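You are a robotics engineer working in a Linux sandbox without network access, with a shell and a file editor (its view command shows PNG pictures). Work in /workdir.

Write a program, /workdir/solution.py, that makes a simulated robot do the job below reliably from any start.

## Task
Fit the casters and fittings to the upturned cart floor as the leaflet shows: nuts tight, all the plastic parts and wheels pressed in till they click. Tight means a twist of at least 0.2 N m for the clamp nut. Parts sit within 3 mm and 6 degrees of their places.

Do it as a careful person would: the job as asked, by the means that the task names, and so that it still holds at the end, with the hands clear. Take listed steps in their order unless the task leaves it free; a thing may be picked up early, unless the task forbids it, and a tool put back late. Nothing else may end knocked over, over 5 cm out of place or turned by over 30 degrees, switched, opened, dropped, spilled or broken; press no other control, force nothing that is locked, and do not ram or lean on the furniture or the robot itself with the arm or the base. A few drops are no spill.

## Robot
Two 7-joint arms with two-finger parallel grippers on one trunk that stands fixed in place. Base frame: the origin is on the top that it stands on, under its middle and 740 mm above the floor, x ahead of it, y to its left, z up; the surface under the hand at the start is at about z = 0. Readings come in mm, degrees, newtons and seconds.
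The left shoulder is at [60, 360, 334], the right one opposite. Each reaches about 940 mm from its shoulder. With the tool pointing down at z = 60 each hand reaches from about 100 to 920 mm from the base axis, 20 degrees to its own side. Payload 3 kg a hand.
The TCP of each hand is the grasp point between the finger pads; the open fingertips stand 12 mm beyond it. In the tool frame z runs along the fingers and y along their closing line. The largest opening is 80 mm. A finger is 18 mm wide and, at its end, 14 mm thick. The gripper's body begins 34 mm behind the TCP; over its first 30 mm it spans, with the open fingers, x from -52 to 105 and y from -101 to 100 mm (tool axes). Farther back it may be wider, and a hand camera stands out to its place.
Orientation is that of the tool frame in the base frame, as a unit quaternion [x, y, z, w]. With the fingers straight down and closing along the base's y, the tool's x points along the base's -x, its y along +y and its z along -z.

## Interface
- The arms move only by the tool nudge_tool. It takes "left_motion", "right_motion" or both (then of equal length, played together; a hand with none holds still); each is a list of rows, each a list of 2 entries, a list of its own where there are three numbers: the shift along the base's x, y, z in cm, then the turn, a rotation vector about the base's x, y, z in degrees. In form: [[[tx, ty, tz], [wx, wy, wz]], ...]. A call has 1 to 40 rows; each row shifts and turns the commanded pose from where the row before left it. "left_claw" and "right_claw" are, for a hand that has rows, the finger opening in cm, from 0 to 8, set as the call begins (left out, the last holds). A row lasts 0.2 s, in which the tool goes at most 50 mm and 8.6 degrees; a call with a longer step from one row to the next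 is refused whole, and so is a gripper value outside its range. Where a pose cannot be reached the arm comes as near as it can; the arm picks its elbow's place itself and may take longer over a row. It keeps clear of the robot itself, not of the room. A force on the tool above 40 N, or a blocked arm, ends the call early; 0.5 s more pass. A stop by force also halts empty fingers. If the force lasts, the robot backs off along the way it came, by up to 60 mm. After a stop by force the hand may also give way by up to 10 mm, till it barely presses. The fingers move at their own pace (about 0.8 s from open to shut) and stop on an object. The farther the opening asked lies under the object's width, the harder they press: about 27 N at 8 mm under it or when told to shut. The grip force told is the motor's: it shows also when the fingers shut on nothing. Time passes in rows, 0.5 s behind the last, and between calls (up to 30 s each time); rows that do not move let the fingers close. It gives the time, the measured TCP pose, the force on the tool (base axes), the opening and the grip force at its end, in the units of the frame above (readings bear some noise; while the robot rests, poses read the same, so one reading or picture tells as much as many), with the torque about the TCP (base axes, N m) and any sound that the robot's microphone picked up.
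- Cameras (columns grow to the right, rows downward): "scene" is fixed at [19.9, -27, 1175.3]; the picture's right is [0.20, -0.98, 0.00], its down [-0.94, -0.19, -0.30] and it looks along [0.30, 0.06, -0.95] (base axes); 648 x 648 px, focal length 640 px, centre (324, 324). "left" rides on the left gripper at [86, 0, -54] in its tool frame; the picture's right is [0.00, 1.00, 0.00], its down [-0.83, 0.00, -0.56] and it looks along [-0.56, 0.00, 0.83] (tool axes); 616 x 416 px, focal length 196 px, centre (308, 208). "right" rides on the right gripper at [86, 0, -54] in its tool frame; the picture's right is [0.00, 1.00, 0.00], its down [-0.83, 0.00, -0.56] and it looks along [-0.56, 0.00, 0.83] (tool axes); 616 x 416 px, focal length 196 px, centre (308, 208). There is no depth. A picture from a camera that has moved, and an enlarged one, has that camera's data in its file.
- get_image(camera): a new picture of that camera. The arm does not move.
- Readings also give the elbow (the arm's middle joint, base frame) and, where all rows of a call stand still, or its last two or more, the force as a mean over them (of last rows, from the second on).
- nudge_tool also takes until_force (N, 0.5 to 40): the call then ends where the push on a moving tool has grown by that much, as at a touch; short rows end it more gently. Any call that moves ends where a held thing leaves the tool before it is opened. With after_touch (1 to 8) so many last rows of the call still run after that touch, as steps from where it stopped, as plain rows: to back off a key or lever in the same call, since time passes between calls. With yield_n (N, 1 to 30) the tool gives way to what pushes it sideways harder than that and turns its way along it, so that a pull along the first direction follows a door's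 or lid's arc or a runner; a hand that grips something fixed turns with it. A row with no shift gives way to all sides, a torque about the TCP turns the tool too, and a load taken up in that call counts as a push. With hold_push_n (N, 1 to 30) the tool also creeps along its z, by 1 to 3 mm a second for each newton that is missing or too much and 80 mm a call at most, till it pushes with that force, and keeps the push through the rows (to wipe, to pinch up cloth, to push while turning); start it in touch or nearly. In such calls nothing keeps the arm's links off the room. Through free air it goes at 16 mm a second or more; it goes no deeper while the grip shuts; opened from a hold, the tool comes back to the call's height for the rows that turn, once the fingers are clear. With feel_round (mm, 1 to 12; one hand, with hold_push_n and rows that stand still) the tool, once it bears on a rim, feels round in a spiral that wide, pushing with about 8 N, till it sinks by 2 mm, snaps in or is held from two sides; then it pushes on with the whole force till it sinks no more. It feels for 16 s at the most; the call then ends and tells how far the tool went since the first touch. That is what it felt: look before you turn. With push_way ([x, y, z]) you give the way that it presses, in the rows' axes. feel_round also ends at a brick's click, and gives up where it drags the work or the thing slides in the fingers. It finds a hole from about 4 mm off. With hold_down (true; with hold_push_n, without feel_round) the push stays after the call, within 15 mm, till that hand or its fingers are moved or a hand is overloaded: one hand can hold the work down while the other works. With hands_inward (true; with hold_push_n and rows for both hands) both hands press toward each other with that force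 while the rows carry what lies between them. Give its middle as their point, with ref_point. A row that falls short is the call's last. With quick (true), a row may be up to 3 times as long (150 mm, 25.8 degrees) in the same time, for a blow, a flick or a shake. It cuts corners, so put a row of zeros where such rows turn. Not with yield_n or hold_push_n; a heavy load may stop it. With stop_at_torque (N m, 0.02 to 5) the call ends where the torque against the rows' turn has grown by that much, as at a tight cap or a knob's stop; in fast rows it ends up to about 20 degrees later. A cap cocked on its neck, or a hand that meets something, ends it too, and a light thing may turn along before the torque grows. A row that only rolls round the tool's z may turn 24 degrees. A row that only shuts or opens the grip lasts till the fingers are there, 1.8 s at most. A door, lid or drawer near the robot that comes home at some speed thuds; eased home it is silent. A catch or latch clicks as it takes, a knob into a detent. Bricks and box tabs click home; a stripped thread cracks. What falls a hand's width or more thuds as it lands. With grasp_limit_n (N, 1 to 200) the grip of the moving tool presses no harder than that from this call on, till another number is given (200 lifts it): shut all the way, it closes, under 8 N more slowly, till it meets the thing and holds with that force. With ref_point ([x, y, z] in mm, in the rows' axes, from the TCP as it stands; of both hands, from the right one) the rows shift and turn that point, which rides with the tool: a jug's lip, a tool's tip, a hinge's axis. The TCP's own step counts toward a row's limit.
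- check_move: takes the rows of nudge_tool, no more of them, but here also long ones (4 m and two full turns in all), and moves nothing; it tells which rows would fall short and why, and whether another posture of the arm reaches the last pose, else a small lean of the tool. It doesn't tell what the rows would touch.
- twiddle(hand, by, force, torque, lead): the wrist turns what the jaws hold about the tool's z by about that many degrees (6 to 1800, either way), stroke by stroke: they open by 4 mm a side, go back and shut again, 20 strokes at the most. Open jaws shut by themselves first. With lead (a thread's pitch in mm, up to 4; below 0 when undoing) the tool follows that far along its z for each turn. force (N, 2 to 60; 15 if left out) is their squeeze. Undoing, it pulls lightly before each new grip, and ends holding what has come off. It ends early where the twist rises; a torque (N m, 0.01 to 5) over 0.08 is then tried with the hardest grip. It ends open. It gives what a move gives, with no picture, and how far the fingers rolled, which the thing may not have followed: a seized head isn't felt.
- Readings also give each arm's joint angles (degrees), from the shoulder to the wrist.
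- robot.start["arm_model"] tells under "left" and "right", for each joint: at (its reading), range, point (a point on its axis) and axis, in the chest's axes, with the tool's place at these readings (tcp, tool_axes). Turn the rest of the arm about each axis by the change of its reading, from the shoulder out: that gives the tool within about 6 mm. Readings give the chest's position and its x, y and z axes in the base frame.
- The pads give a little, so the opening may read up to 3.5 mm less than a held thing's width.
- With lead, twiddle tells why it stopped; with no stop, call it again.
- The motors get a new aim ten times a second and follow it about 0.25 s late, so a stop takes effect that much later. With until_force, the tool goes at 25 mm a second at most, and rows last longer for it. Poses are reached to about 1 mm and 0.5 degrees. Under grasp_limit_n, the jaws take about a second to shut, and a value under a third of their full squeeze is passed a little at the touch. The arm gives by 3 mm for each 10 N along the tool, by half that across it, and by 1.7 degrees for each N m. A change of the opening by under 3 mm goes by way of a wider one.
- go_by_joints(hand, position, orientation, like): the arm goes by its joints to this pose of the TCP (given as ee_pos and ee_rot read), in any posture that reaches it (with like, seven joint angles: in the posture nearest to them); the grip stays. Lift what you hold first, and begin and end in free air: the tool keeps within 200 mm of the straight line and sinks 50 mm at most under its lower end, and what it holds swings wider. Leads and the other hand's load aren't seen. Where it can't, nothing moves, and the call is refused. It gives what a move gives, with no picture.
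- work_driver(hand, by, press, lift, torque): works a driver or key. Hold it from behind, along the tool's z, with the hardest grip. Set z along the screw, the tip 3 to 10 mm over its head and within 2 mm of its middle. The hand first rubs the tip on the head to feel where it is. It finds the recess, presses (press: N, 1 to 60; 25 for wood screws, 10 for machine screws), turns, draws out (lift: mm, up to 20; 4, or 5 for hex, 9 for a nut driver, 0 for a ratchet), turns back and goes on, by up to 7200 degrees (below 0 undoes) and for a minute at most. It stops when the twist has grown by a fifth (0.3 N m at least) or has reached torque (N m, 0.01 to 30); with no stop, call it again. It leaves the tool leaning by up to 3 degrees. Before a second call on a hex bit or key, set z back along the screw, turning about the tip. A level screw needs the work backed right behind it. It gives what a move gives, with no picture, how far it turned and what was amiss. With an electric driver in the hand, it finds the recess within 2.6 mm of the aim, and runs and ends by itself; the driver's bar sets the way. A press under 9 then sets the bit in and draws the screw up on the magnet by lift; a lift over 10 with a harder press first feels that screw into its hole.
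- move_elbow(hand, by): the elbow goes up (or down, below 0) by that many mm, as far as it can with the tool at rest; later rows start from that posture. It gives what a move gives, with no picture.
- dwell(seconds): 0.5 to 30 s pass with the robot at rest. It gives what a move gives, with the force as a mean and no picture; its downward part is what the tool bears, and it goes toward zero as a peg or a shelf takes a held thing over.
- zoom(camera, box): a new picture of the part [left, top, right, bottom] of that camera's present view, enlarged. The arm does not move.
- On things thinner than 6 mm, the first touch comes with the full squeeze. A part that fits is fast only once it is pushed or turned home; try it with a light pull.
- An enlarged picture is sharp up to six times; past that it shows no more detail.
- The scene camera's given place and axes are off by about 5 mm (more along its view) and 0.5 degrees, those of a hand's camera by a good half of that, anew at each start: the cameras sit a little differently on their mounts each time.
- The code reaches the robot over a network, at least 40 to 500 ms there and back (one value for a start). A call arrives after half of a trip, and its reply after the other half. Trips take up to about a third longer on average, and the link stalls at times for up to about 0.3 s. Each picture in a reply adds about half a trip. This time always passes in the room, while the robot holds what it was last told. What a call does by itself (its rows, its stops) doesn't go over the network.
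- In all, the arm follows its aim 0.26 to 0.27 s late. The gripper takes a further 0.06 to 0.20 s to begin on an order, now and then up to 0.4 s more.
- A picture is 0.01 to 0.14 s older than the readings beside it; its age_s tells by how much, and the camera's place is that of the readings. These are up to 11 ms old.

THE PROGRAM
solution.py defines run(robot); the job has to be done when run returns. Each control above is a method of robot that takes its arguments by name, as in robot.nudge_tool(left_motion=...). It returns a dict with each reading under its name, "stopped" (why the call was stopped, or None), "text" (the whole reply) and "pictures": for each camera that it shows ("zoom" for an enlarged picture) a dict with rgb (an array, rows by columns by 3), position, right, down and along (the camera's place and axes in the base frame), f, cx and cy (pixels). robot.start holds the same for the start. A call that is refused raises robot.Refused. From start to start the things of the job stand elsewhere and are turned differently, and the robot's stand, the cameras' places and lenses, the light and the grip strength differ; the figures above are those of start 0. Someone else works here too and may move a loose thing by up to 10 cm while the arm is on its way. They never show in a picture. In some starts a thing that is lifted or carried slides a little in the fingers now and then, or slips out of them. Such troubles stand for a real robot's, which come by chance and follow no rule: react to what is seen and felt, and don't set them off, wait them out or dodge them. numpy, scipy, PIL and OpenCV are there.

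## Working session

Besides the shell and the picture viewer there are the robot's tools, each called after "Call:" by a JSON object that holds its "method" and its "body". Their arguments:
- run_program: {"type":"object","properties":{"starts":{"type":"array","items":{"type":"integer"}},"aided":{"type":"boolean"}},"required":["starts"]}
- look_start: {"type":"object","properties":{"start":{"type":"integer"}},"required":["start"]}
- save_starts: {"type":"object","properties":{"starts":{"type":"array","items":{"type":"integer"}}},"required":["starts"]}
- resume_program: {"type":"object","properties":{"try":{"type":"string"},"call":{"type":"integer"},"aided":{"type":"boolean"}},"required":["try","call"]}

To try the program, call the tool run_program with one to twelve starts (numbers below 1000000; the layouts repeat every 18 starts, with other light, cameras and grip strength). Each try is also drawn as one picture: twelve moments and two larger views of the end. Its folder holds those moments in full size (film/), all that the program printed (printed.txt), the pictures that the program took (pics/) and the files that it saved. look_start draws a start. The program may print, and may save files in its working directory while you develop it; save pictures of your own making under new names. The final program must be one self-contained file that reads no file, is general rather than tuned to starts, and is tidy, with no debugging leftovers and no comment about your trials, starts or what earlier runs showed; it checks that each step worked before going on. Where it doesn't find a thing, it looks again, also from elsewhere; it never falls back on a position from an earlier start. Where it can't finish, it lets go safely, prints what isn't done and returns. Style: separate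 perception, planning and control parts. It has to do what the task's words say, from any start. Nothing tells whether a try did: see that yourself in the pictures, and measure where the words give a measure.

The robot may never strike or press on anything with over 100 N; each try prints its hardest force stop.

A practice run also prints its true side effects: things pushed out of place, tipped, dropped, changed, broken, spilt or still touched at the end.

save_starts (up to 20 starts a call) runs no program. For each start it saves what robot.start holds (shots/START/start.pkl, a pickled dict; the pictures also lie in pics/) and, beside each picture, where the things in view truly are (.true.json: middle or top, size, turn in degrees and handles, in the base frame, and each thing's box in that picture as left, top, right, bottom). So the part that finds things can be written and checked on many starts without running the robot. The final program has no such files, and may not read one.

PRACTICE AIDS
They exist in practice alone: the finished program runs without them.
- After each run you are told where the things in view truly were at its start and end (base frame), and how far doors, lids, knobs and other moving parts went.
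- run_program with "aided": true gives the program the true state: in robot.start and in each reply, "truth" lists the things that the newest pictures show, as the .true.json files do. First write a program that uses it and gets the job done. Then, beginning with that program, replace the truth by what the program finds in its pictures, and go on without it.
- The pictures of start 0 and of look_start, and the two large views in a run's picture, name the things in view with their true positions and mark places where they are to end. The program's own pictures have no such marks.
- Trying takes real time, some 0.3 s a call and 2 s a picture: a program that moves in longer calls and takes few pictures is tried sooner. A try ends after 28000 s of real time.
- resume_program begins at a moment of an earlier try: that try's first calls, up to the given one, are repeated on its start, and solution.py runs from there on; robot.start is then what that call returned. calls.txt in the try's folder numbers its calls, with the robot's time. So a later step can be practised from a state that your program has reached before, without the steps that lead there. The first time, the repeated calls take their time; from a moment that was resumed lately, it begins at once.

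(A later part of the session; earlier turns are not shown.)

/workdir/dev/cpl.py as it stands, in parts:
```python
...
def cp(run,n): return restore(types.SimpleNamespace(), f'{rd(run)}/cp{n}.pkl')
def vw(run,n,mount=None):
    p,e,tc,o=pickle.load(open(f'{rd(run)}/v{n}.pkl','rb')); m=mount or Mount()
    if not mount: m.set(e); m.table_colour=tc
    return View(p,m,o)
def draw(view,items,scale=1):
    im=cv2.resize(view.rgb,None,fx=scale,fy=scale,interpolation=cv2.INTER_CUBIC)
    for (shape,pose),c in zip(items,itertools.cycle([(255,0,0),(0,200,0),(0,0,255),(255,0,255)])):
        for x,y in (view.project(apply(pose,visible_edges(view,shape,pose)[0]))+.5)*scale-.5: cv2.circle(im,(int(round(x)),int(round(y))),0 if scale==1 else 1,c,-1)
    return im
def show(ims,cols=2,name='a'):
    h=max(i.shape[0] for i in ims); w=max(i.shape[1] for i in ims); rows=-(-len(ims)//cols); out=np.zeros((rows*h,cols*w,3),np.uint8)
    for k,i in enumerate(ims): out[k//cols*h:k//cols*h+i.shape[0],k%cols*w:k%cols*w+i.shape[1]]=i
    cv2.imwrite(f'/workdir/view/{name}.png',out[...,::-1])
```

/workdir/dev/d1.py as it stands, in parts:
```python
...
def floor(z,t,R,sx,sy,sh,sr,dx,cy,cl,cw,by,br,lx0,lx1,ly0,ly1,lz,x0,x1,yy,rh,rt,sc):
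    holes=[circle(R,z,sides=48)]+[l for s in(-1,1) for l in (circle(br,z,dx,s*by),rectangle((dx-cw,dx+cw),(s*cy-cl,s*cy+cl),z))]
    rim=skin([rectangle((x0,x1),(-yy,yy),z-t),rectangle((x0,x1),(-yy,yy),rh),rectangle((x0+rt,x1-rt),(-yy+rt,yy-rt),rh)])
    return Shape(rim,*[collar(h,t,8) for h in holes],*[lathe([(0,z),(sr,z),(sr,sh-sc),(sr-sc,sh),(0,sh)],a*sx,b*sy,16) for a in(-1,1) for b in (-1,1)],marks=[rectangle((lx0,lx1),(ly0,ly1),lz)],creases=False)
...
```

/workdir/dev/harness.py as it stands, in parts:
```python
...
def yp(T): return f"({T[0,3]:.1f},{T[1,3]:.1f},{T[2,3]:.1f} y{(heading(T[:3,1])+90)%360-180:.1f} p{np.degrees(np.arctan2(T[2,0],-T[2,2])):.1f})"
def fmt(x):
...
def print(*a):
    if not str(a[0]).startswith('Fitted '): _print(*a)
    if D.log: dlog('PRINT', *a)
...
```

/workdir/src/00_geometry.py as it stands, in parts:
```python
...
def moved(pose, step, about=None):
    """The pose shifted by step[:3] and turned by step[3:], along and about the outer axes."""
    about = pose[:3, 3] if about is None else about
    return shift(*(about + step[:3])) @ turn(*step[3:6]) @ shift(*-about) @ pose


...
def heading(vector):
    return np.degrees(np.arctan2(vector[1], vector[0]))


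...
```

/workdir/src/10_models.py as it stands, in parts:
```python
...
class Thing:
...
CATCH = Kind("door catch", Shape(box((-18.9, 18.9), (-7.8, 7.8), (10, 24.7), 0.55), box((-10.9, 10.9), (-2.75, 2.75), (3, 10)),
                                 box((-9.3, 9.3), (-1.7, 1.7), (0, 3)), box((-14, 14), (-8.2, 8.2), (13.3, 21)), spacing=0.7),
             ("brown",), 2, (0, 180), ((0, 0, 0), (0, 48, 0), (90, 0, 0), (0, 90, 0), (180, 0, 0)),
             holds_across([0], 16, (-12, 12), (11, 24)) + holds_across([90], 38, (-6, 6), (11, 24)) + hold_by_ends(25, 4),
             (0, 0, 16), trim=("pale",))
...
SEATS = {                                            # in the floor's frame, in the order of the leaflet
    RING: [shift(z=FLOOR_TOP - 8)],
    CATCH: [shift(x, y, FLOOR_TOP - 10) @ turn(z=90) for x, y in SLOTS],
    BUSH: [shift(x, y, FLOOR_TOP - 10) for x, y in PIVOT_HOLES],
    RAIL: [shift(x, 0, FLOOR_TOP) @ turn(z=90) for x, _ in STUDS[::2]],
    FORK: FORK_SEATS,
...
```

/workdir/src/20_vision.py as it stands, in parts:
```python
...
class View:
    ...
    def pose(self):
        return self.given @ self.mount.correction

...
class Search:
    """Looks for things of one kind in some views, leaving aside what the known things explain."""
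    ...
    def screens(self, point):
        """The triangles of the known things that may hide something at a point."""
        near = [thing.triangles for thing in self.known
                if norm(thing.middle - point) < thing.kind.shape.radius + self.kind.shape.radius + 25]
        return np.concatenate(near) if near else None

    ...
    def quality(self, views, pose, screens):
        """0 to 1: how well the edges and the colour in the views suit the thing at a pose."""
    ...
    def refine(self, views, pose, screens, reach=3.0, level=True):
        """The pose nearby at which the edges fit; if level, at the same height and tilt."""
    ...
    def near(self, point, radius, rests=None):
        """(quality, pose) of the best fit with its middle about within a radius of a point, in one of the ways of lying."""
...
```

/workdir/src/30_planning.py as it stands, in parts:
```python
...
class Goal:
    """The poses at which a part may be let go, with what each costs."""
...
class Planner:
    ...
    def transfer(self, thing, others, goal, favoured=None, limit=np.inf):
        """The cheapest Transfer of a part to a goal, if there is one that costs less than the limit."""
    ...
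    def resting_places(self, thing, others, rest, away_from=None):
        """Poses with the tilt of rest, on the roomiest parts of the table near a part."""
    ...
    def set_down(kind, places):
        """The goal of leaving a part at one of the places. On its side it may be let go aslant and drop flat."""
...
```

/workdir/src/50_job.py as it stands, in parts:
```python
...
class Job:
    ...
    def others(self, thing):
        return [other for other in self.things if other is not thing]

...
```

```bash
cd /workdir && cat src/20_vision.py
```

```text
# ======================================================================================================
# Perception
# ======================================================================================================

CAMERA_IN_TOOL = np.array([[0.0, -0.8269, -0.5624, 85.8], [1.0, 0.0, 0.0, 0.0],
                           [0.0, -0.5624, 0.8269, -53.5], [0.0, 0.0, 0.0, 1.0]])

PLAN_STEP = 2.0
PLAN = np.stack(np.meshgrid(np.arange(-20, 800, PLAN_STEP), np.arange(-780, 780, PLAN_STEP), indexing="ij"), axis=-1)


class Mount:
    """How a hand camera sits: its small offset from the place that its pictures give."""

    def __init__(self):
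        self.error = np.zeros(6)
        self.correction = np.eye(4)
        self.table_colour = np.array([-0.17, 0.0, 4.7])

    def set(self, error):
        self.error = np.array(error)
        self.correction = shift(*error[:3]) @ turn(*error[3:])


def ramp(values, zero, one):
    return np.clip((values - zero) / (one - zero), 0, 1)


def colour_classes(rgb, mount):
    """How well (0 to 1) each pixel suits each class of colour. The blue of the table serves as the reference."""
    red, green, blue = cv2.split(np.log(cv2.GaussianBlur(rgb, (0, 0), 0.7).astype(np.float32) + 4))
    channels = [red - blue, green - (red + blue) / 2, (red + green + blue) / 3]
    blueish = (channels[0] < -0.04) & (np.abs(channels[1]) < 0.07) & (channels[2] > 4)
    if blueish.mean() > 0.04:
        mount.table_colour = np.array([np.median(channel[blueish][::7]) for channel in channels])
    warm, lime, light = (channel - np.float32(usual) for channel, usual in zip(channels, mount.table_colour))
    tinted, vivid, grey = ramp(warm, 0.07, 0.17), ramp(warm, 0.6, 0.85), ramp(np.abs(lime), 0.11, 0.07)
    hue, lit = lime / np.maximum(warm, 0.3), ramp(light + 0.7 * vivid, -1.1, -0.8)
    return {
        "table": (1 - tinted) * grey * ramp(light, 0.6, 0.45),
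        "pale": np.maximum(tinted, ramp(light, 0.45, 0.6)) * grey * ramp(warm, 0.68, 0.55) * ramp(light, -0.55, -0.3),
        "black": tinted * ramp(light, -0.2, -0.5) * (1 - vivid * lit),
        "red": ramp(warm, 0.4, 0.6) * ramp(hue, -0.13, -0.19) * ramp(light, -1.3, -1.0),
        "brown": ramp(warm, 0.4, 0.62) * ramp(hue, -0.19, -0.13) * ramp(hue, 0.07, 0.03) * lit,
        "wood": ramp(warm, 0.3, 0.45) * ramp(hue, 0.0, 0.05) * ramp(hue, 0.22, 0.17) * ramp(light, -1.0, -0.7),
        "yellow": vivid * ramp(hue, 0.15, 0.21)}


class View:
    """A picture of a hand camera. Pixel coordinates count from the middle of the first pixel."""

    def __init__(self, picture, mount, opening):
        self.rgb = np.ascontiguousarray(picture["rgb"])
        self.mount, self.opening = mount, opening
        self.given = frame([picture[key] for key in ("right", "down", "along")], picture["position"])
        self.tool = self.given @ inv(CAMERA_IN_TOOL)
        self.f = picture["f"]
        self.centre = np.array([picture["cx"], picture["cy"]]) - 0.5
        self.size = np.array(self.rgb.shape[1::-1])
        self._outlines = {}

    @property
    def pose(self):
        return self.given @ self.mount.correction

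    @cached_property
    def colours(self):
        return {name: (255 * share).astype(np.uint8) for name, share in colour_classes(self.rgb, self.mount).items()}

    def coloured(self, names):
        """How well (0 to 1) each pixel suits one of the classes of colour."""
        return np.max([self.colours[name] for name in names], axis=0) / np.float32(255)

    def local(self, points):
        pose = self.pose
        return (points - pose[:3, 3]) @ pose[:3, :3]

    def project(self, points):
        local = self.local(points)
        return self.centre + self.f * local[..., :2] / np.maximum(local[..., 2:], 1.0)

    def scale(self, point):
        """Pixels per mm at a point."""
        return self.f / max(self.local(point)[2], 1.0)

    def at_height(self, pixels, z):
        """Where the rays through the pixels reach the height z."""
        pose = self.pose
        rays = np.concatenate([(pixels - self.centre) / self.f, np.ones_like(pixels[..., :1])], axis=-1) @ pose[:3, :3].T
        return pose[:3, 3] + rays * (z - pose[2, 3]) / np.minimum(rays[..., 2:], -1e-3)

    def holds(self, pixels, border=0):
        return np.all((pixels >= border) & (pixels <= self.size - 1 - border), axis=-1)

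    def hidden(self, points, triangles):
        """Which of the points lie behind one of the triangles."""
        eye = self.pose[:3, 3]
        a, b, c = np.moveaxis(triangles - eye, 1, 0)
        sides = np.stack([np.cross(b, c), np.cross(c, a), np.cross(a, b)])
        volume = np.sum(a * sides[0], axis=1)
        sides = (sides[:, volume < -1e-6] / volume[volume < -1e-6, None]).astype(np.float32)
        u, v, w = sides @ (points - eye).T.astype(np.float32)
        return np.any((u >= 0) & (v >= 0) & (w >= 0) & (u + v + w > 1.004), axis=0)

    def shows(self, point, things):
        """Whether a point is in plain view among the things, and neither far off nor seen at a low angle."""
        return (self.scale(point) > 0.45 and angle_between(self.pose[:3, 3] - point, UP) < 48
                and self.sample(~self.hand_mask, self.project(point + circle(20, 0, sides=6))).all()
                and not self.hidden(point[None], np.concatenate([thing.triangles for thing in things]))[0])

    def silhouette(self, triangles, grow=0):
        mask = np.zeros(self.rgb.shape[:2], np.uint8)
        local = self.local(triangles)
        facing = np.sum(np.cross(local[:, 0], local[:, 1]) * local[:, 2], axis=1) < 0
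        triangles = triangles[facing & (local[..., 2].min(axis=1) > 5)]
        for corners in np.clip(self.project(triangles) * 8, -1e5, 1e5).round().astype(np.int32):
            cv2.fillConvexPoly(mask, corners, 1, shift=3)
        return (cv2.dilate(mask, np.ones((2 * grow + 1,) * 2, np.uint8)) if grow else mask) > 0

    def outline(self, thing):
        """The flat indices of the pixels that a thing covers."""
        key = thing.kind, thing.pose.tobytes()
        if key not in self._outlines:
            self._outlines[key] = np.flatnonzero(self.silhouette(thing.triangles, grow=2)).astype(np.int32)
        return self._outlines[key]

    def plan_homography(self, z):
        """From (column, row) of the plan at the height z to pixels."""
        pose = self.pose
        lens = np.array([[self.f, 0, self.centre[0]], [0, self.f, self.centre[1]], [0, 0, 1]])
        return lens @ pose[:3, :3].T @ np.c_[[0, PLAN_STEP, 0], [PLAN_STEP, 0, 0], np.r_[PLAN[0, 0], z] - pose[:3, 3]]

    def slopes(self, blur):
        """The gradient of the three colours, scaled so that a step reads alike at every blur."""
        return self._slopes(max(0.7, round(blur * 2) / 2))

    @lru_cache(12)
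    def _slopes(self, blur):
        smooth = cv2.GaussianBlur(np.sqrt(self.rgb.astype(np.float32) + 8), (0, 0), blur)
        return [cv2.Sobel(smooth, -1, dx, 1 - dx, scale=np.hypot(blur, 0.8) / 8) for dx in (1, 0)]

    def edge_strength(self, pixels, normals, blur):
        """0 to 1: how clearly an edge runs through each pixel, square to its normal."""
        pixels = pixels.astype(np.float32)
        gx, gy = (cv2.remap(slope, pixels, None, cv2.INTER_LINEAR) for slope in self.slopes(blur))
        across = norm(gx * normals[..., :1] + gy * normals[..., 1:], axis=-1)
        along = norm(gy * normals[..., :1] - gx * normals[..., 1:], axis=-1)
        strength = np.maximum(across - along, 0)
        return strength / (strength + 0.3)

    @lru_cache(8)
    def edge_maps(self, tolerance):
        """For eight directions of the normal: the clearest edge within the tolerance (pixels) of each pixel."""
        gx, gy = self.slopes(min(tolerance / 3, 2.0))
        xx, xy, yy = ((a * b).sum(axis=2) for a, b in ((gx, gx), (gx, gy), (gy, gy)))
        maps = []
        for angle in np.arange(8) * np.pi / 8:
            c, s = np.float32(np.cos(angle)), np.float32(np.sin(angle))
            across = np.abs(c * c * xx + 2 * c * s * xy + s * s * yy)
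            strength = np.maximum(np.sqrt(across) - 1.5 * np.sqrt(np.abs(xx + yy - across)), 0)
            maps.append(cv2.dilate(strength / (strength + 0.3), np.ones((2 * tolerance + 1,) * 2, np.uint8)))
        return (255 * np.array(maps)).astype(np.uint8)

    def sample(self, image, pixels, layer=0):
        """The image's values at the pixels; 0 outside the picture."""
        (width, height), (column, row) = self.size, ((pixels[..., axis] + 0.5).astype(np.int32) for axis in (0, 1))
        inside = (column > 0) & (column < width) & (row > 0) & (row < height)
        return image.take((layer * height + row) * width + column, mode="clip") * inside

    @cached_property
    def hand(self):
        return np.concatenate([apply(self.tool, PALM)] + [
            apply(self.tool @ turn(z=angle) @ shift(y=self.opening / 2), FINGER) for angle in (0, 180)])

    @cached_property
    def hand_mask(self):
        mask = self.silhouette(self.hand, grow=round(2 * self.f / 100))
        mask[max(0, int(self.centre[1] + 0.76 * self.f)):] = True
        return mask


def visible_edges(view, shape, pose, screens=None, most=400):
    """The edge points of a shape that a view shows, with their tangents, in the shape's own frame."""
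    rays = shape.points - apply(inv(pose), view.pose[:3, 3])
    first, second = np.sum(rays * shape.first, axis=1) < 0, np.sum(rays * shape.second, axis=1) < 0
    index = np.flatnonzero((first != second) | (shape.sharp & first))
    index = index[view.holds(view.project(apply(pose, shape.points[index])), 3)]
    if len(index) > most:
        index = index[np.linspace(0, len(index) - 1, most).astype(int)]
    triangles = apply(pose, shape.triangles)
    triangles = np.concatenate([triangles, view.hand] + ([] if screens is None else [screens]))
    index = index[~view.hidden(apply(pose, shape.points[index]), triangles)]
    return shape.points[index], shape.tangents[index]


def edge_pixels(view, pose, points, tangents):
    pixels = view.project(apply(pose, points))
    direction = unit(view.project(apply(pose, points + 0.2 * tangents)) - pixels)
    return pixels, direction[:, ::-1] * [-1, 1]


def edge_support(view, shapes, pose, screens=None):
    """0 to 1: how clearly the view shows an edge at each of the visible edge points of the shapes."""
    points, tangents = map(np.concatenate, zip(*(visible_edges(view, shape, pose, screens, 250) for shape in shapes)))
    if len(points) < 8:
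        return np.zeros(1)
    scale = view.scale(apply(pose, shapes[0].middle))
    pixels, normals = edge_pixels(view, pose, points, tangents)
    offsets = np.linspace(-1, 1, 3)[:, None] * max(0.6, 0.3 * scale)
    return view.edge_strength(pixels[:, None] + offsets * normals[:, None], normals[:, None], scale / 4).max(axis=1)


def match_edges(view, pixels, normals, reach):
    """For each model edge point, the way (pixels) along its normal to the picture's edge, and a weight."""
    offsets = np.linspace(-reach, reach, 21)
    strength = view.edge_strength(pixels[:, None] + offsets[:, None] * normals[:, None], normals[:, None], reach / 5)
    left, middle, right = strength[:, :-2], strength[:, 1:-1], strength[:, 2:]
    peaks = np.where((middle > left) & (middle >= right), middle, 0) * np.exp(-1.2 * (offsets[1:-1] / reach) ** 2)
    best = np.arange(len(pixels)), peaks.argmax(axis=1)
    fraction = (left[best] - right[best]) / np.minimum(2 * (left[best] + right[best] - 2 * middle[best]), -1e-6)
    return offsets[1:-1][best[1]] + np.clip(fraction, -0.5, 0.5) * reach / 10, np.where(peaks[best] > 0, middle[best], 0)


def align(sights, spread, reaches, screens=None, most=400):
    """The parameters x for which the model edges lie on the pictures' edges.

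    sights(x) lists (view, shape, pose), spread gives the usual size of each parameter, and reaches the
    distances (mm) over which edges are sought, one for each round.
    """
    x, spread = np.zeros(len(spread)), np.asarray(spread, float) + 1e-6
    for reach in reaches:
        matches = {}
        for number, (view, shape, pose) in enumerate(sights(x)):
            points, tangents = visible_edges(view, shape, pose, screens, most)
            if len(points) >= 8:
                pixels, normals = edge_pixels(view, pose, points, tangents)
                width = max(2.0, reach * view.scale(apply(pose, points.mean(axis=0))))
                way, weight = match_edges(view, pixels, normals, width)
                matches[number] = points, normals / width, pixels + way[:, None] * normals, weight
        if not matches:
            break

        def misses(values):
            seen = sights(values)
            return np.concatenate([np.sum((seen[number][0].project(apply(seen[number][2], points)) - found) * normals, axis=1)
                                   for number, (points, normals, found, _) in matches.items()])

        miss = misses(x)
        jacobian = np.stack([(misses(x + step) - miss) / 0.01 for step in np.eye(len(x)) * 0.01], axis=1)
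        trust, step = np.concatenate([match[3] for match in matches.values()]) ** 2, np.zeros(len(x))
        for tolerance in (0.8, 0.5, 0.3, 0.2, 0.2):
            weighted = jacobian.T * trust / (1 + ((miss + jacobian @ step) / tolerance) ** 2) ** 2
            prior = 1 / (spread ** 2 + (x + step) ** 2 / 4)
            step = -np.linalg.solve(weighted @ jacobian + np.diag(prior), weighted @ miss + prior * x)
        x = x + step
    sights(x)
    return x


def plan_of(views, image_of, z):
    """The images of the views laid on the plan at the height z; the view from most nearly above counts most."""
    total, weights = 0, 1e-6
    for view in views:
        warp, eye = view.plan_homography(z), view.pose
        seen, image = (cv2.warpPerspective(image.astype(np.float32), warp, PLAN.shape[1::-1], flags=cv2.WARP_INVERSE_MAP | 1)
                       for image in (~view.hand_mask, image_of(view)))
        ahead = (PLAN - eye[:2, 3]) @ eye[:2, 2] > eye[2, 3] * eye[2, 2]
        weight = seen * ahead * (np.sum((PLAN - eye[:2, 3]) ** 2, axis=2) / eye[2, 3] ** 2 + 1) ** -3
        total, weights = total + weight * image, weights + weight
    return (total / weights).astype(np.float32)


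def table_region(views):
    """The cells of the plan that belong to this table; the things on the tables beside it are other people's."""
    blue = ndimage.binary_opening(plan_of(views, lambda view: view.coloured(["table"]), 0) > 0.6, np.ones((7, 7)))
    labels, _ = ndimage.label(blue)
    sizes = np.bincount(labels.ravel())
    rows, columns = np.nonzero(blue & (sizes > 0.1 * sizes[1:].max(initial=0))[labels])
    region = np.zeros(PLAN.shape[:2], np.uint8)
    if len(rows):
        cv2.fillConvexPoly(region, cv2.convexHull(np.c_[columns, rows].astype(np.int32)), 1)
    return ndimage.binary_erosion(region, iterations=7)


class Search:
    """Looks for things of one kind in some views, leaving aside what the known things explain."""

    def __init__(self, views, kind, known):
        self.views, self.kind, self.known = views, kind, known
        self._evidence = {}

    def evidence(self, view):
        """From -1 (another colour) over 0 (hidden or explained) to 1 (the kind's colour), for each pixel."""
        if view not in self._evidence:
            match = view.coloured(self.kind.colours)
            evidence = match + view.coloured(self.kind.colours + self.kind.trim) - 1
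            for thing in self.known:
                area = view.outline(thing)
                theirs = np.max([view.colours[colour].flat[area] for colour in thing.kind.colours + thing.kind.trim], axis=0) / 255
                evidence.flat[area] = match.flat[area] = match.flat[area] * ramp(theirs, 0.4, 0.1)
            self._evidence[view] = np.where(view.hand_mask, 0, evidence).astype(np.float32)
        return self._evidence[view]

    def screens(self, point):
        """The triangles of the known things that may hide something at a point."""
        near = [thing.triangles for thing in self.known
                if norm(thing.middle - point) < thing.kind.shape.radius + self.kind.shape.radius + 25]
        return np.concatenate(near) if near else None

    def has_room(self, pose):
        thing = Thing(self.kind, pose)
        return not any(pierces(thing, other.pose) if other.kind is FLOOR else thing.overlaps(other)
                       for other in self.known if other.kind is not ARM_FOOT)

    def best_views(self, point, most=3):
        def worth(view):
            pixels = view.project(point + min(self.kind.shape.radius, 60) * 0.7 * circle(1, 0, sides=6))
            return view.sample(~view.hand_mask, pixels).mean() ** 2 * view.scale(point) * unit(view.pose[:3, 3] - point)[2]
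        ranked = sorted(self.views, key=worth, reverse=True)[:most]
        return [view for view in ranked if worth(view) > 0.25 * worth(ranked[0])]

    def quality(self, views, pose, screens):
        """0 to 1: how well the edges and the colour in the views suit the thing at a pose."""
        shape, sums = self.kind.shape, np.zeros(5)
        for view in views:
            edges, scale = edge_support(view, [shape], pose, screens), view.scale(apply(pose, shape.middle))
            if len(edges) < 8:
                continue
            outline = view.silhouette(apply(pose, shape.triangles))
            border = cv2.dilate(outline.view(np.uint8), np.ones((3, 3)), iterations=int(3 + 2 * scale)) > cv2.dilate(
                outline.view(np.uint8), np.ones((3, 3)), iterations=2)
            inside, outside = self.evidence(view)[outline], self.evidence(view)[border]
            if len(inside) and len(outside):
                sums += len(edges) * scale * np.array([1, edges.mean(), np.maximum(inside, 0).mean(),
                                                       max(np.abs(inside).mean(), 0.5), np.maximum(outside, 0).mean()])
        _, edges, coloured, telling, spilt = sums / max(sums[0], 1e-9)
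        return edges * (coloured / max(telling, 1e-9)) * (1 - 0.7 * spilt)

    def scan(self, views, pose, offsets, step, screens):
        """(score, pose) for the offset, on a grid of that step, at which a pose suits the views best."""
        shape, edge_sum, colour_sum, count = self.kind.shape, 0, 0, 0
        skin_points = shape.skin[np.linspace(0, len(shape.skin) - 1, 50).astype(int)]
        for view in views:
            points, tangents = visible_edges(view, shape, pose, screens, 110)
            if len(points) < 8:
                continue
            normals = edge_pixels(view, pose, points, tangents)[1]
            spots = apply(pose, np.concatenate([points, skin_points]))
            pixels = view.project(spots + np.eye(4, 3)[:, None])
            pixels = np.tensordot(np.c_[offsets, 1 - offsets.sum(axis=1)].astype(np.float32), pixels.astype(np.float32), 1)
            direction = np.round(np.arctan2(normals[:, 1], normals[:, 0]) * 8 / np.pi).astype(int) % 8
            maps = view.edge_maps(max(1, round(0.6 * step * view.scale(np.r_[apply(pose, shape.middle)[:2], 15]))))
            edge_sum += view.sample(maps, pixels[:, :len(points)], direction).sum(axis=1) / 255
            colour_sum += view.sample(self.evidence(view), pixels[:, len(points):]).mean(axis=1) * len(points)
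            count += len(points)
        scores = edge_sum / count * (1 + colour_sum / count) if count else np.zeros(1)
        return scores.max(), shift(*offsets[scores.argmax()]) @ pose

    def refine(self, views, pose, screens, reach=3.0, level=True):
        """The pose nearby at which the edges fit; if level, at the same height and tilt."""
        shape = self.kind.shape
        middle = apply(pose, shape.middle)
        reaches = np.geomspace(reach, max(0.6, min(reach, 2 / views[0].scale(middle))), 4 if level else 6)
        axes = np.eye(6)[[0, 1, 5]] if level else np.eye(6)
        step = align(lambda x: [(view, shape, moved(pose, x @ axes, middle)) for view in views],
                     axes @ [reach, reach, reach, 8, 8, 5], reaches, screens, 250)
        return moved(pose, step @ axes, middle)

    def near(self, point, radius, rests=None):
        """(quality, pose) of the best fit with its middle about within a radius of a point, in one of the ways of lying."""
        kind, step = self.kind, max(2.0, radius / 7)
        rests = rests or [shift(z=z) @ rest for rest in kind.rests for z in supports(self.known, point)]
        point = np.r_[point[:2], apply(rests[-1], kind.shape.middle)[2]]
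        views, screens, offsets = self.best_views(point), self.screens(point), disc(radius, step)
        yaw_step = np.clip(np.degrees(2 * step / kind.shape.radius), 3, 15)
        poses = [shift(*point[:2]) @ turn(z=yaw) @ rest for rest in rests
                 for yaw in (np.arange(0, kind.period(rest), yaw_step) if kind.period(rest) > 15 else [0])]
        ranked = sorted((self.scan(views[:2], pose, offsets, step, screens) for pose in poses), key=lambda guess: -guess[0])
        fits, tried = [(0.0, None)], []
        for score, pose in ranked:
            lie = kind.lie(pose)
            alike = [other for way, other in tried if way == lie]
            if score <= 0.7 * ranked[0][0] or len(alike) >= 3 or any(
                    angle_between(pose[:2, :3].ravel(), other[:2, :3].ravel()) < 20 and abs(pose[2, 3] - other[2, 3]) < 1
                    for other in alike):
                continue
            tried.append((lie, pose))
            pose = self.refine(views, pose, screens, max(3.0, radius / 5))
            if self.has_room(pose):
                fits.append((self.quality(views, pose, screens) * (0.95 if lie else 1), pose))
        return max(fits, key=lambda fit: fit[0])

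    def likeness(self, pose, screens):
        """(0 to 1, the length of the edges in view) for a thing at a pose, which may lie on things of its own colour."""
        kind, edges, colours, length = self.kind, [], [[0]], 0
        points = apply(pose, kind.shape.skin[::1 + len(kind.shape.skin) // 300])
        for view in self.views:
            edges.append(edge_support(view, [kind.shape], pose, screens))
            length += len(visible_edges(view, kind.shape, pose, screens, 5000)[0])
            pixels = view.project(points if screens is None else points[~view.hidden(points, screens)])
            colours.append(view.sample(view.coloured(kind.colours + kind.trim), pixels)[view.sample(~view.hand_mask, pixels)])
        return np.concatenate(edges).mean() ** 1.5 * np.concatenate(colours).mean() ** 0.5, length

    def anyhow(self, point, guesses):
        """(quality, pose) of the best fit near a point, at any tilt and height. This takes views from several sides."""
        kind, shape, views = self.kind, self.kind.shape, self.views
        step = np.clip(shape.radius / 6, 4, 12)
        screens, offsets = self.screens(point), disc(4.5 * step, step, np.arange(0, 45, step))
        poses = [shift(*point[:2]) @ turn(z=yaw) @ pose for pose in kind.tumbles(1.2 * step)
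                 for yaw in np.arange(0, kind.period(pose), np.degrees(1.7 * step / shape.radius))]
        tries, fits, chance = [(guess, reach) for guess in guesses for reach in (2, step)], [], np.random.default_rng(0)
        for _, pose in sorted((self.scan(views, pose, offsets, step, None) for pose in poses), key=lambda guess: -guess[0]):
            if len(tries) < 32 and all(kind.gap(pose, other) > 1.5 * step for other, _ in tries):
                tries.append((pose, step))
        for reach, leaders in ((step / 1.5, 4), (step / 2, 2), (0, 0)):
            for pose in (self.refine(views, guess, screens, way, level=False) for guess, way in tries):
                if self.has_room(pose) and Thing(kind, pose).bottom > -3:
                    fits.append((*self.likeness(pose, screens), pose))
            fits.sort(key=lambda fit: -fit[0] * fit[1] ** 0.5)
            spans = np.ptp(shape.corners, axis=0)[[[1, 2], [0, 2], [0, 1]]].max(axis=1)
            spread = reach * np.r_[0.75, 0.75, 0.75, 2.2 * np.degrees(1 / spans)]
            tries = [(pose @ moved(np.eye(4), chance.normal(0, spread), shape.middle), reach)
                     for _, _, pose in fits[:leaders] for _ in range(4)]
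        return fits[0][::2] if fits else (0.0, None)

    def spots(self, most, region=None):
        """Places on the table whose colour suggests the kind, the likeliest first."""
        shape = self.kind.shape
        plans = [plan_of(self.views, self.evidence, z) for z in ((shape.middle[2], shape.middle[2] + 16) if shape.radius < 45 else (5,))]
        best = np.full(PLAN.shape[:2], -1, np.float32)
        half = int(shape.radius / PLAN_STEP) + 7
        rest = self.kind.rests[0]
        for yaw in np.arange(0, self.kind.period(rest), 15 if shape.radius < 100 else 5):
            footprint = np.zeros((2 * half + 1,) * 2, np.uint8)
            for corners in apply(turn(z=yaw) @ rest, shape.triangles)[..., 1::-1] / PLAN_STEP + half:
                cv2.fillConvexPoly(footprint, corners.round().astype(np.int32), 1)
            border = cv2.dilate(footprint, np.ones((11, 11))) - cv2.dilate(footprint, np.ones((5, 5)))
            template = footprint / footprint.sum() - 0.5 * border / border.sum()
            for plan in plans:
                best = np.maximum(best, cv2.filter2D(plan, -1, template.astype(np.float32), borderType=cv2.BORDER_CONSTANT))
        if region is not None:
            best[~region] = -1
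        spots = []
        while len(spots) < most and best.max() > 0.1:
            spots.append(PLAN[np.unravel_index(best.argmax(), best.shape)])
            best[norm(PLAN - spots[-1], axis=2) < min(shape.radius, 30) + 3] = -1
        return spots


def calibrate(views, floor):
    """Sets the mounts of both cameras from their views of the floor and of the fingers; gives the floor's true pose."""
    mounts = list(dict.fromkeys(view.mount for view in views))
    errors = [mount.error for mount in mounts]

    def sights(x):
        for number, (mount, error) in enumerate(zip(mounts, errors)):
            mount.set(error + x[3 + 8 * number:9 + 8 * number])
        seen = [(view, FLOOR_FACE, moved(floor, np.r_[x[:2], 0, 0, 0, x[2]])) for view in views]
        for view, (number, side) in itertools.product(views, enumerate((1, -1))):
            play = x[9 + 8 * mounts.index(view.mount) + number]
            seen.append((view, STRIPE_MARKS[number], view.tool @ shift(y=side * view.opening / 2 + play)))
        return seen

    x = align(sights, [3, 3, 0.5] + [3, 3, 3, 0.3, 0.3, 0.3, 0.3, 0.3] * len(mounts), (6, 5, 4, 3, 2, 1.5, 1, 1))
    return moved(floor, np.r_[x[:2], 0, 0, 0, x[2]])


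def supports(known, point):
    """The heights at which something may stand near a point."""
    heights = [0.0]
    for thing in known:
        local = apply(inv(thing.pose), np.r_[point[:2], 0])[:2]
        corners = thing.kind.shape.corners
        if thing.kind in (BLOCK, FLOOR) and np.all((local > corners[:, :2].min(axis=0)) & (local < corners[:, :2].max(axis=0))):
            heights = [8.0, 16.0] if thing.kind is BLOCK else [0.0, FLOOR_TOP]
    return heights


def find_station(views, region):
    """The floor and the other large things on the table."""
    known = [Thing(ARM_FOOT, shift(*foot)) for foot in FEET] + [Thing(POST_FOOT, shift())]
    for kind, radius in ((FLOOR, 20), (LEAFLET, 42), (BLOCK, 20), (STRIPS, 20), (CARTON, 42)):
        search = Search(views, kind, known)
        fits = [search.near(spot, radius) for spot in search.spots(2, ndimage.binary_dilation(region, iterations=30))]
        quality, pose = max(fits, key=lambda fit: fit[0], default=(0, None))
        if quality > 0.35:
            known += [Thing(each, pose) for each in (FLOOR_PIECES if kind is FLOOR else [kind])]
    return known


def find_parts(views, known, kind, count, region):
    """Up to count more things of a kind, each with the quality of its fit."""
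    if not count:
        return []
    search = Search(views, kind, known)
    fits = [search.near(spot, 20 if kind.shape.radius > 45 else 12) for spot in search.spots(count + 5, region)]
    found = []
    for quality, pose in sorted(fits, key=lambda fit: -fit[0]):
        if quality > 0.05 and len(found) < count + 1:
            thing = Thing(kind, pose)
            if not any(thing.overlaps(other) or norm(thing.middle - other.middle) < 12 for _, other in found):
                found.append((quality, thing))
    return found


def find_in_hand(view, kind, expected):
    """(quality, pose in the tool's frame) of a held part. It can slide and swivel between the pads, but little else."""
    shapes = [kind.shape, *kind.details]

    def fit_from(start):
        def held(x):
            return view.tool @ moved(start, x, np.zeros(3))
        step = align(lambda x: [(view, shape, held(x)) for shape in shapes], [1.5, 0.5, 0.7, 0.3, 1.5, 0.5],
                     (5, 4, 3, 2, 1.2, 0.8, 0.6, 0.6))
        return edge_support(view, shapes, held(step)).mean(), inv(view.tool) @ held(step)

    best = max((fit_from(shift(x) @ expected) for x in (0, -3, 3)), key=lambda fit: fit[0])
    if best[0] < 0.6:
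        for x, z, swivel in itertools.product((0, -6, 6), (0, 5, -5), (0, -5, 5, -12, 12, -20, 20)):
            best = max(best, fit_from(shift(x, 0, z + 6) @ turn(y=swivel) @ shift(z=-6) @ expected), key=lambda fit: fit[0])
    return best
```

```bash
cd /workdir/dev && export OMP_NUM_THREADS=1 OPENBLAS_NUM_THREADS=1 && cat > t1.py <<'E'
from cpl import *
R='042_start31'
job=cp(R,263)
c=[t for t in job.things if t.kind is CATCH and not t.fitted][0]
true=c.pose.copy()
job=cp(R,167)
c=[t for t in job.things if t.kind is CATCH and not t.fitted][0]
ims=[]
for n in (174,181,188,239):
    v=vw(R,n)
    s=Search([v],CATCH,job.others(c))
    q,p=s.near(c.middle,9,CATCH.rests)
    sc=s.screens(c.middle)
    p2=s.refine([v],c.pose,sc)
    print(n,q,fmt(Thing(CATCH,p)),'prior q',s.quality([v],c.pose,sc),'refined',s.quality([v],p2,sc),fmt(Thing(CATCH,p2)), v.rgb.shape)
    ims.append(draw(v,[(CATCH.shape,p),(CATCH.shape,p2)]))
show(ims)
E
python t1.py
```

```text
= near door catch q0.43 door catch@[ 560.2 -406.9    8.2]L2 was [ 557.1 -404.1    8.2]
174 0.434402562445741 door catch@[ 560.2 -406.9    8.2]L2 prior q 0.6145309558909752 refined 0.7048592393439321 door catch@[ 557.6 -405.     8.2]L2 (416, 616, 3)
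= near door catch q0.60 door catch@[ 558.  -404.5    8.2]L2 was [ 557.1 -404.1    8.2]
181 0.5999153929226152 door catch@[ 558.  -404.5    8.2]L2 prior q 0.5824108185854012 refined 0.6370519247030257 door catch@[ 558.  -404.6    8.2]L2 (416, 616, 3)
= near door catch q0.46 door catch@[ 564.4 -411.     8.2]L2 was [ 557.1 -404.1    8.2]
188 0.46120767244061656 door catch@[ 564.4 -411.     8.2]L2 prior q 0.6134317469468475 refined 0.6668227060892193 door catch@[ 557.7 -404.5    8.2]L2 (416, 616, 3)
= near door catch q0.69 door catch@[ 557.3 -404.     8.2]L2 was [ 557.1 -404.1    8.2]
239 0.6903705174626859 door catch@[ 557.3 -404.     8.2]L2 prior q 0.7293158053718664 refined 0.7372347319591719 door catch@[ 557.3 -404.     8.2]L2 (416, 616, 3)
```

View /workdir/view/a.png

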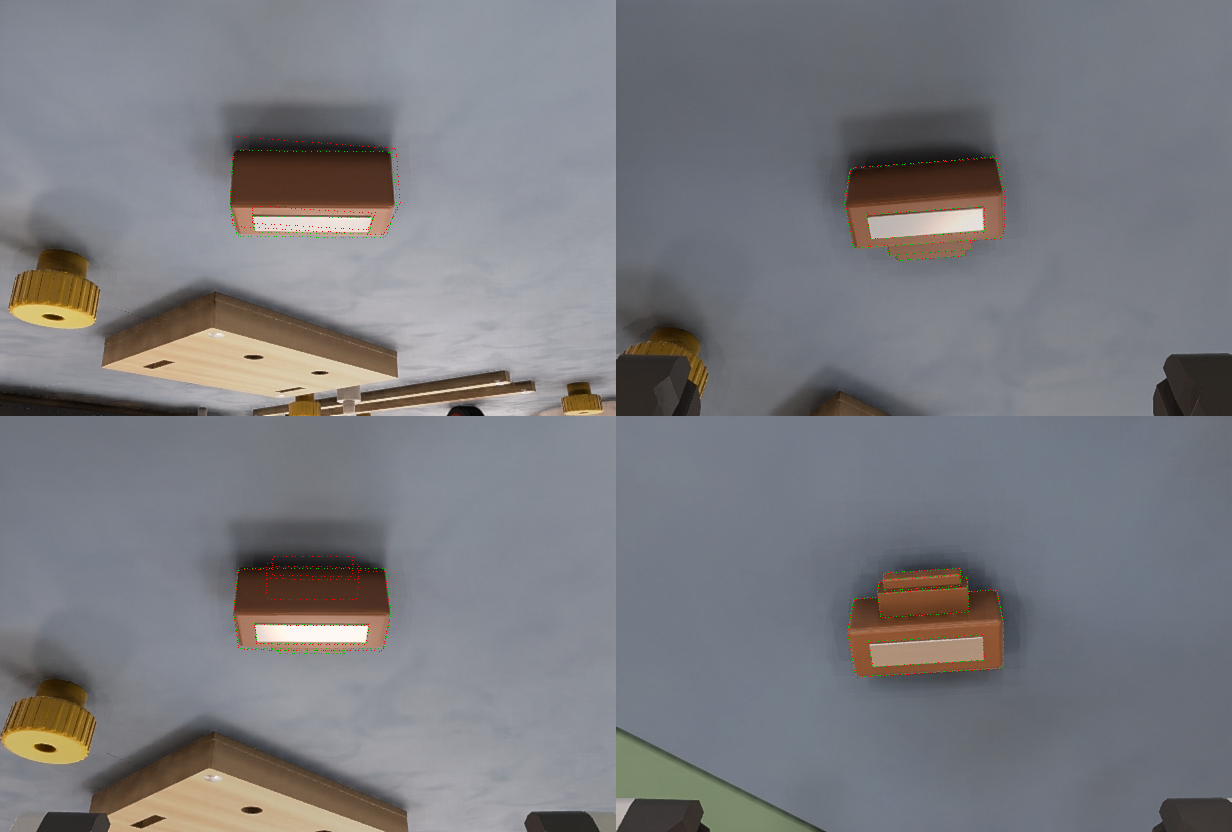

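```bash
cd /workdir/dev && export OMP_NUM_THREADS=1 OPENBLAS_NUM_THREADS=1 && cat plan.py && cat > t1.py <<'E'
from cpl import *
R='042_start31'
job=cp(R,263); P=job.planner
c=[t for t in job.things if t.kind is CATCH and not t.fitted][0]
others=job.others(c); kind=CATCH
seat=job.floor@SEATS[CATCH][1]
goal=Goal(np.array([seat@l for l in kind.likes]),np.zeros(2),56,True)
print(c.pose)
print('direct',fmt(P.transfer(c,others,goal)))
pl=P.resting_places(c,others,kind.rests[0])
print(len(pl),[yp(p) for p in pl[::4]])
good=[p for p in pl if P.transfer(Thing(kind,p),others,goal,limit=42)]
print(len(good))
for i in range(0,len(good),4): print(i,fmt(P.transfer(c,others,P.set_down(kind,good[i:i+4]))))
for yaw in range(0,360,15):
    t=Thing(kind,moved(c.pose,np.r_[0,0,0,0,0,yaw],c.middle))
    print(yaw,heading(t.pose[:,2]).round(),fmt(P.transfer(t,others,goal)),fmt(P.transfer(t,others,P.set_down(kind,good[:4]))))
E
python t1.py
```

```text
# whole-job planning test with the real Job.advance; parts teleport
from cpl import *
import os,time
cv2.setNumThreads(1)
Job.advance.__globals__['checkpoint']=lambda j:None
Job.advance.__globals__['dlog']=lambda *a:None
def layout(s):
    if not os.path.exists(f'region{s}.npy'):
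        L=pickle.load(open(glob.glob(f'/workdir/runs/00[89]_start{s}/log.pkl')[0],'rb'))
        np.save(f'region{s}.npy',table_region([View(p,Mount(),80) for p in L[:-1]]))
    job=Job(types.SimpleNamespace(start=pickle.load(open(f'/workdir/shots/{s}/start.pkl','rb'))))
    job.things=[Thing(KINDS[a],b) for a,b in pickle.load(open(f'stock{s}.pkl','rb'))]
    job.floor=[t for t in job.things if t.kind is FLOOR][0].pose; job.planner.set_table(np.load(f'region{s}.npy')); job.active='right'
    if job.missing(STUDS_AND_LABEL): job.things.append(Thing(STUDS_AND_LABEL,job.floor))
    return job
def pp(T): return f"{np.degrees(np.arctan2(T[2,0],-T[2,2])):.0f}"
def play(job,out):
    def note(tag,th,pl):
        out.append(f"[{tag} {th.kind.name.split()[-1]}@{th.middle[0]:.0f},{th.middle[1]:.0f} {pl.hand[0]}{pl.cost:.0f} L{th.kind.lie(th.pose)} {pp(th.pose@pl.grip)}>{pp(pl.target@pl.grip)} w{pl.width:.0f}"+(f" p{pl.play:.0f}" if pl.play<6 else '')+(' o' if pl.way_out else '')+(' any' if pl.anyhow else '')+']'); job.active=pl.hand
    def fit(th,pl,seat):
        if pl.cost>42 or pl.way_out: note('fit',th,pl)
        th.pose=seat; th.fitted=True; job.active=pl.hand
    def aside(th,pl):
        note('set',th,pl); th.pose=pl.target; l=th.kind.lie(th.pose)
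        if l: th.pose=min((shift(*th.middle[:2])@turn(z=y)@th.kind.rests[l]@k for y in range(0,360,5) for k in th.kind.likes),key=lambda p:np.abs(p-pl.target)[:3,:3].sum())
    job.fit,job.set_aside=fit,aside
    for kind,seats in SEATS.items():
        for seat in seats[job.fitted(kind):]:
            n=job.fitted(kind)
            for _ in range(7):
                try: job.advance(kind,job.floor@seat)
                except Trouble as e: break
                if job.fitted(kind)>n: break
            if job.fitted(kind)==n:
                th=job.loose([kind])[0]; out.append(f'FAIL {fmt(th)}'); th.pose=job.floor@seat; th.fitted=True
if __name__=='__main__':
    for s in map(int,sys.argv[1:]):
        t0=time.time(); out=[]; play(layout(s),out); print(s,' '.join(out),f'{time.time()-t0:.0f}s'); sys.stdout.flush()
[[   0.5    -0.      0.86  547.4 ]
 [   0.86    0.     -0.5  -395.95]
 [   0.      1.      0.      8.2 ]
 [   0.      0.      0.      1.  ]]
direct None
24 ['(556.0,-404.0,0.0 y0.0 p180.0)', '(486.0,-406.0,0.0 y0.0 p180.0)', '(376.0,-406.0,0.0 y0.0 p180.0)', '(490.0,-134.0,0.0 y0.0 p180.0)', '(420.0,-132.0,0.0 y0.0 p180.0)', '(622.0,-208.0,0.0 y0.0 p180.0)']
23
0 None
4 None
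8 None
12 None
16 None
20 None
0 -30.0 None None
15 -15.0 None None
30 -0.0 None <right c27 w38 p6.0,6.0 o0 to(564.6,-395.4,21.1 y45.0 p55.0)>
45 15.0 None <right c30 w38 p6.0,6.0 o0 to(564.6,-395.4,21.1 y45.0 p55.0)>
60 30.0 None <right c35 w38 p6.0,6.0 o0 to(564.6,-395.4,21.1 y45.0 p55.0)>
75 45.0 None <right c35 w38 p6.0,6.0 o0 to(565.8,-404.0,29.2 y180.0 p-40.0)>
90 60.0 None None
105 75.0 None None
120 90.0 None None
135 105.0 None None
150 120.0 None None
165 135.0 None None
180 150.0 None <right c39 w38 p6.0,6.0 o0 to(565.8,-404.0,29.2 y180.0 p-40.0)>
195 165.0 None None
210 180.0 None None
225 -165.0 None <right c45 w38 p6.0,6.0 o0 to(562.8,-397.2,27.6 y45.0 p60.0)>
240 -150.0 None <right c47 w38 p6.0,6.0 o0 to(564.6,-395.4,21.1 y45.0 p55.0)>
255 -135.0 None None
270 -120.0 None None
285 -105.0 None <right c32 w38 p6.0,6.0 o0 to(562.8,-397.2,27.6 y45.0 p60.0)>
300 -90.0 None None
315 -75.0 None None
330 -60.0 None None
345 -45.0 None <right c27 w38 p6.0,6.0 o0 to(564.6,-395.4,21.1 y45.0 p55.0)>
```

```bash
cd /workdir && cat S; ./S 042_start33 | cut -c1-200 | tail -n +9
```

```text
#!/bin/bash
# story of a run: only the decisions
/workdir/L "$@" | grep -E "DROP|TROUBLE|anyhow|find_parts|> (set_aside|press|survey)|EXC|Error|40 N|REFUSED|left the tool" | grep -v -E "! (insert|press|look_at|tighten|unload|examine)|TROUBLE forced" | sed -E 's/(axle|caster|door|pivot|clamp) //g; s/array//; s/,\([-0-9., ]* y[-0-9.]* p[-0-9.]*\)$//; s/ to\(.*//; s/\.[0-9]([] ])/\1/g'
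[49 t78] > set_aside nut@[ 402 -126. 10]L0,<left c43 w26 p2.0,6 o1
[95 t166] = find_parts nut 1 [[0.74,nut@[441. 388 10]L0]]
[166 t266] > set_aside catch@[ 274 -480 8]L2,<right c33 w38 p6.0,6 o0
[206 t335] = find_parts catch 1 [[0.62,catch@[ 656 -582 8]L2]]
[206 t335] > set_aside catch@[ 656 -582 8]L2,<right c3 w38 p6.0,6 o0
[245 t405] = find_parts catch 1 [[0.59,catch@[ 648 -582 8]L2]]
[245 t405] > set_aside catch@[ 648 -582 8]L2,<right c3 w38 p6.0,6 o0
[278 t460] = find_parts catch 1 [[0.62,catch@[ 648 -581 8]L2]]
[278 t460] > set_aside catch@[ 648 -581 8]L2,<right c3 w38 p6.0,6 o0
[318 t527] = find_parts catch 1 [[0.62,catch@[ 650 -580 8]L2]]
[318 t527] > set_aside catch@[ 650 -580 8]L2,<right c3 w38 p6.0,6 o0
[356 t595] = find_parts catch 1 [[0.59,catch@[ 647 -582 8]L2]]
[356 t595] > set_aside catch@[ 647 -582 8]L2,<right c3 w38 p6.0,6 o0
[394 t657] = find_parts catch 1 [[0.62,catch@[ 648. -581 8]L2]]
[394 t657] > set_aside catch@[ 648. -581 8]L2,<right c3 w38 p6.0,6 o0
[430 t716] = find_parts catch 1 [[0.63,catch@[ 648 -579 8]L2]]
[430 t716] > set_aside catch@[ 648 -579 8]L2,<right c3 w38 p6.0,6 o0
[467 t777] = find_parts catch 1 [[0.63,catch@[ 647 -581 8]L2]]
[467 t777] > set_aside catch@[ 647 -581 8]L2,<right c3 w38 p6.0,6 o0
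[503 t837] = find_parts catch 1 [[0.62,catch@[ 649 -581 8]L2]]
[503 t837] > set_aside catch@[ 649 -581 8]L2,<right c3 w38 p6.0,6 o0
[536 t897] = find_parts catch 1 [[0.63,catch@[ 649 -582 8]L2]]
[536 t897] > set_aside catch@[ 649 -582 8]L2,<right c3 w38 p6.0,6 o0
[577 t969] = find_parts catch 1 [[0.64,catch@[ 651 -583 8]L2]]
[577 t969] > set_aside catch@[ 651 -583 8]L2,<right c3 w38 p6.0,6 o0
[609 t1034] = find_parts catch 1 [[0.62,catch@[ 650 -580 8]L2]]
[609 t1034] > set_aside catch@[ 650 -580 8]L2,<right c3 w38 p6.0,6 o0
[647 t1099] = find_parts catch 1 [[0.59,catch@[ 649 -582 8]L2],[0.06,catch@[ 530 -448. 20]L0]]
[647 t1099] > set_aside catch@[ 649 -582 8]L2,<right c3 w38 p6.0,6 o0
[684 t1157] = find_parts catch 1 [[0.62,catch@[ 648 -582 8]L2]]
[684 t1157] > set_aside catch@[ 648 -582 8]L2,<right c3 w38 p6.0,6 o0
[721 t1221] = find_parts catch 1 [[0.62,catch@[ 651 -581 8]L2]]
[721 t1221] > set_aside catch@[ 651 -581 8]L2,<right c3 w38 p6.0,6 o0
[754 t1284] = find_parts catch 1 [[0.58,catch@[ 645 -582 8]L2],[0.07,catch@[ 530 -448. 23]L1]]
[754 t1284] > set_aside catch@[ 645 -582 8]L2,<right c39 w38 p6.0,6 o0
[763 t1307] > set_aside catch@[ 646 -582 8]L2,<right c40 w38 p3.5,6 o0
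[772 t1318] > set_aside catch@[ 646 -583 8]L2,<right c3 w38 p6.0,6 o0
[812 t1394] = find_parts catch 1 [[0.65,catch@[ 651 -583 8]L2],[0.07,catch@[ 530 -476 12]L4]]
[812 t1394] > set_aside catch@[ 651 -583 8]L2,<right c47 w38 p6.0,6 o0
[845 t1452] = find_parts catch 1 [[0.64,catch@[ 652 -585. 12]L0]]
[906 t1538] > press bush
[945 t1595] > press bush
[985 t1660] > press rail
[1119 t1870] > set_aside fork@[245 381 19]L0,<left c57 w31 p6.0,6 o0
[1161 t1928] = find_parts fork 1 [[0.63,fork@[319 353 19]L0]]
[1194 t1991] > press fork
```

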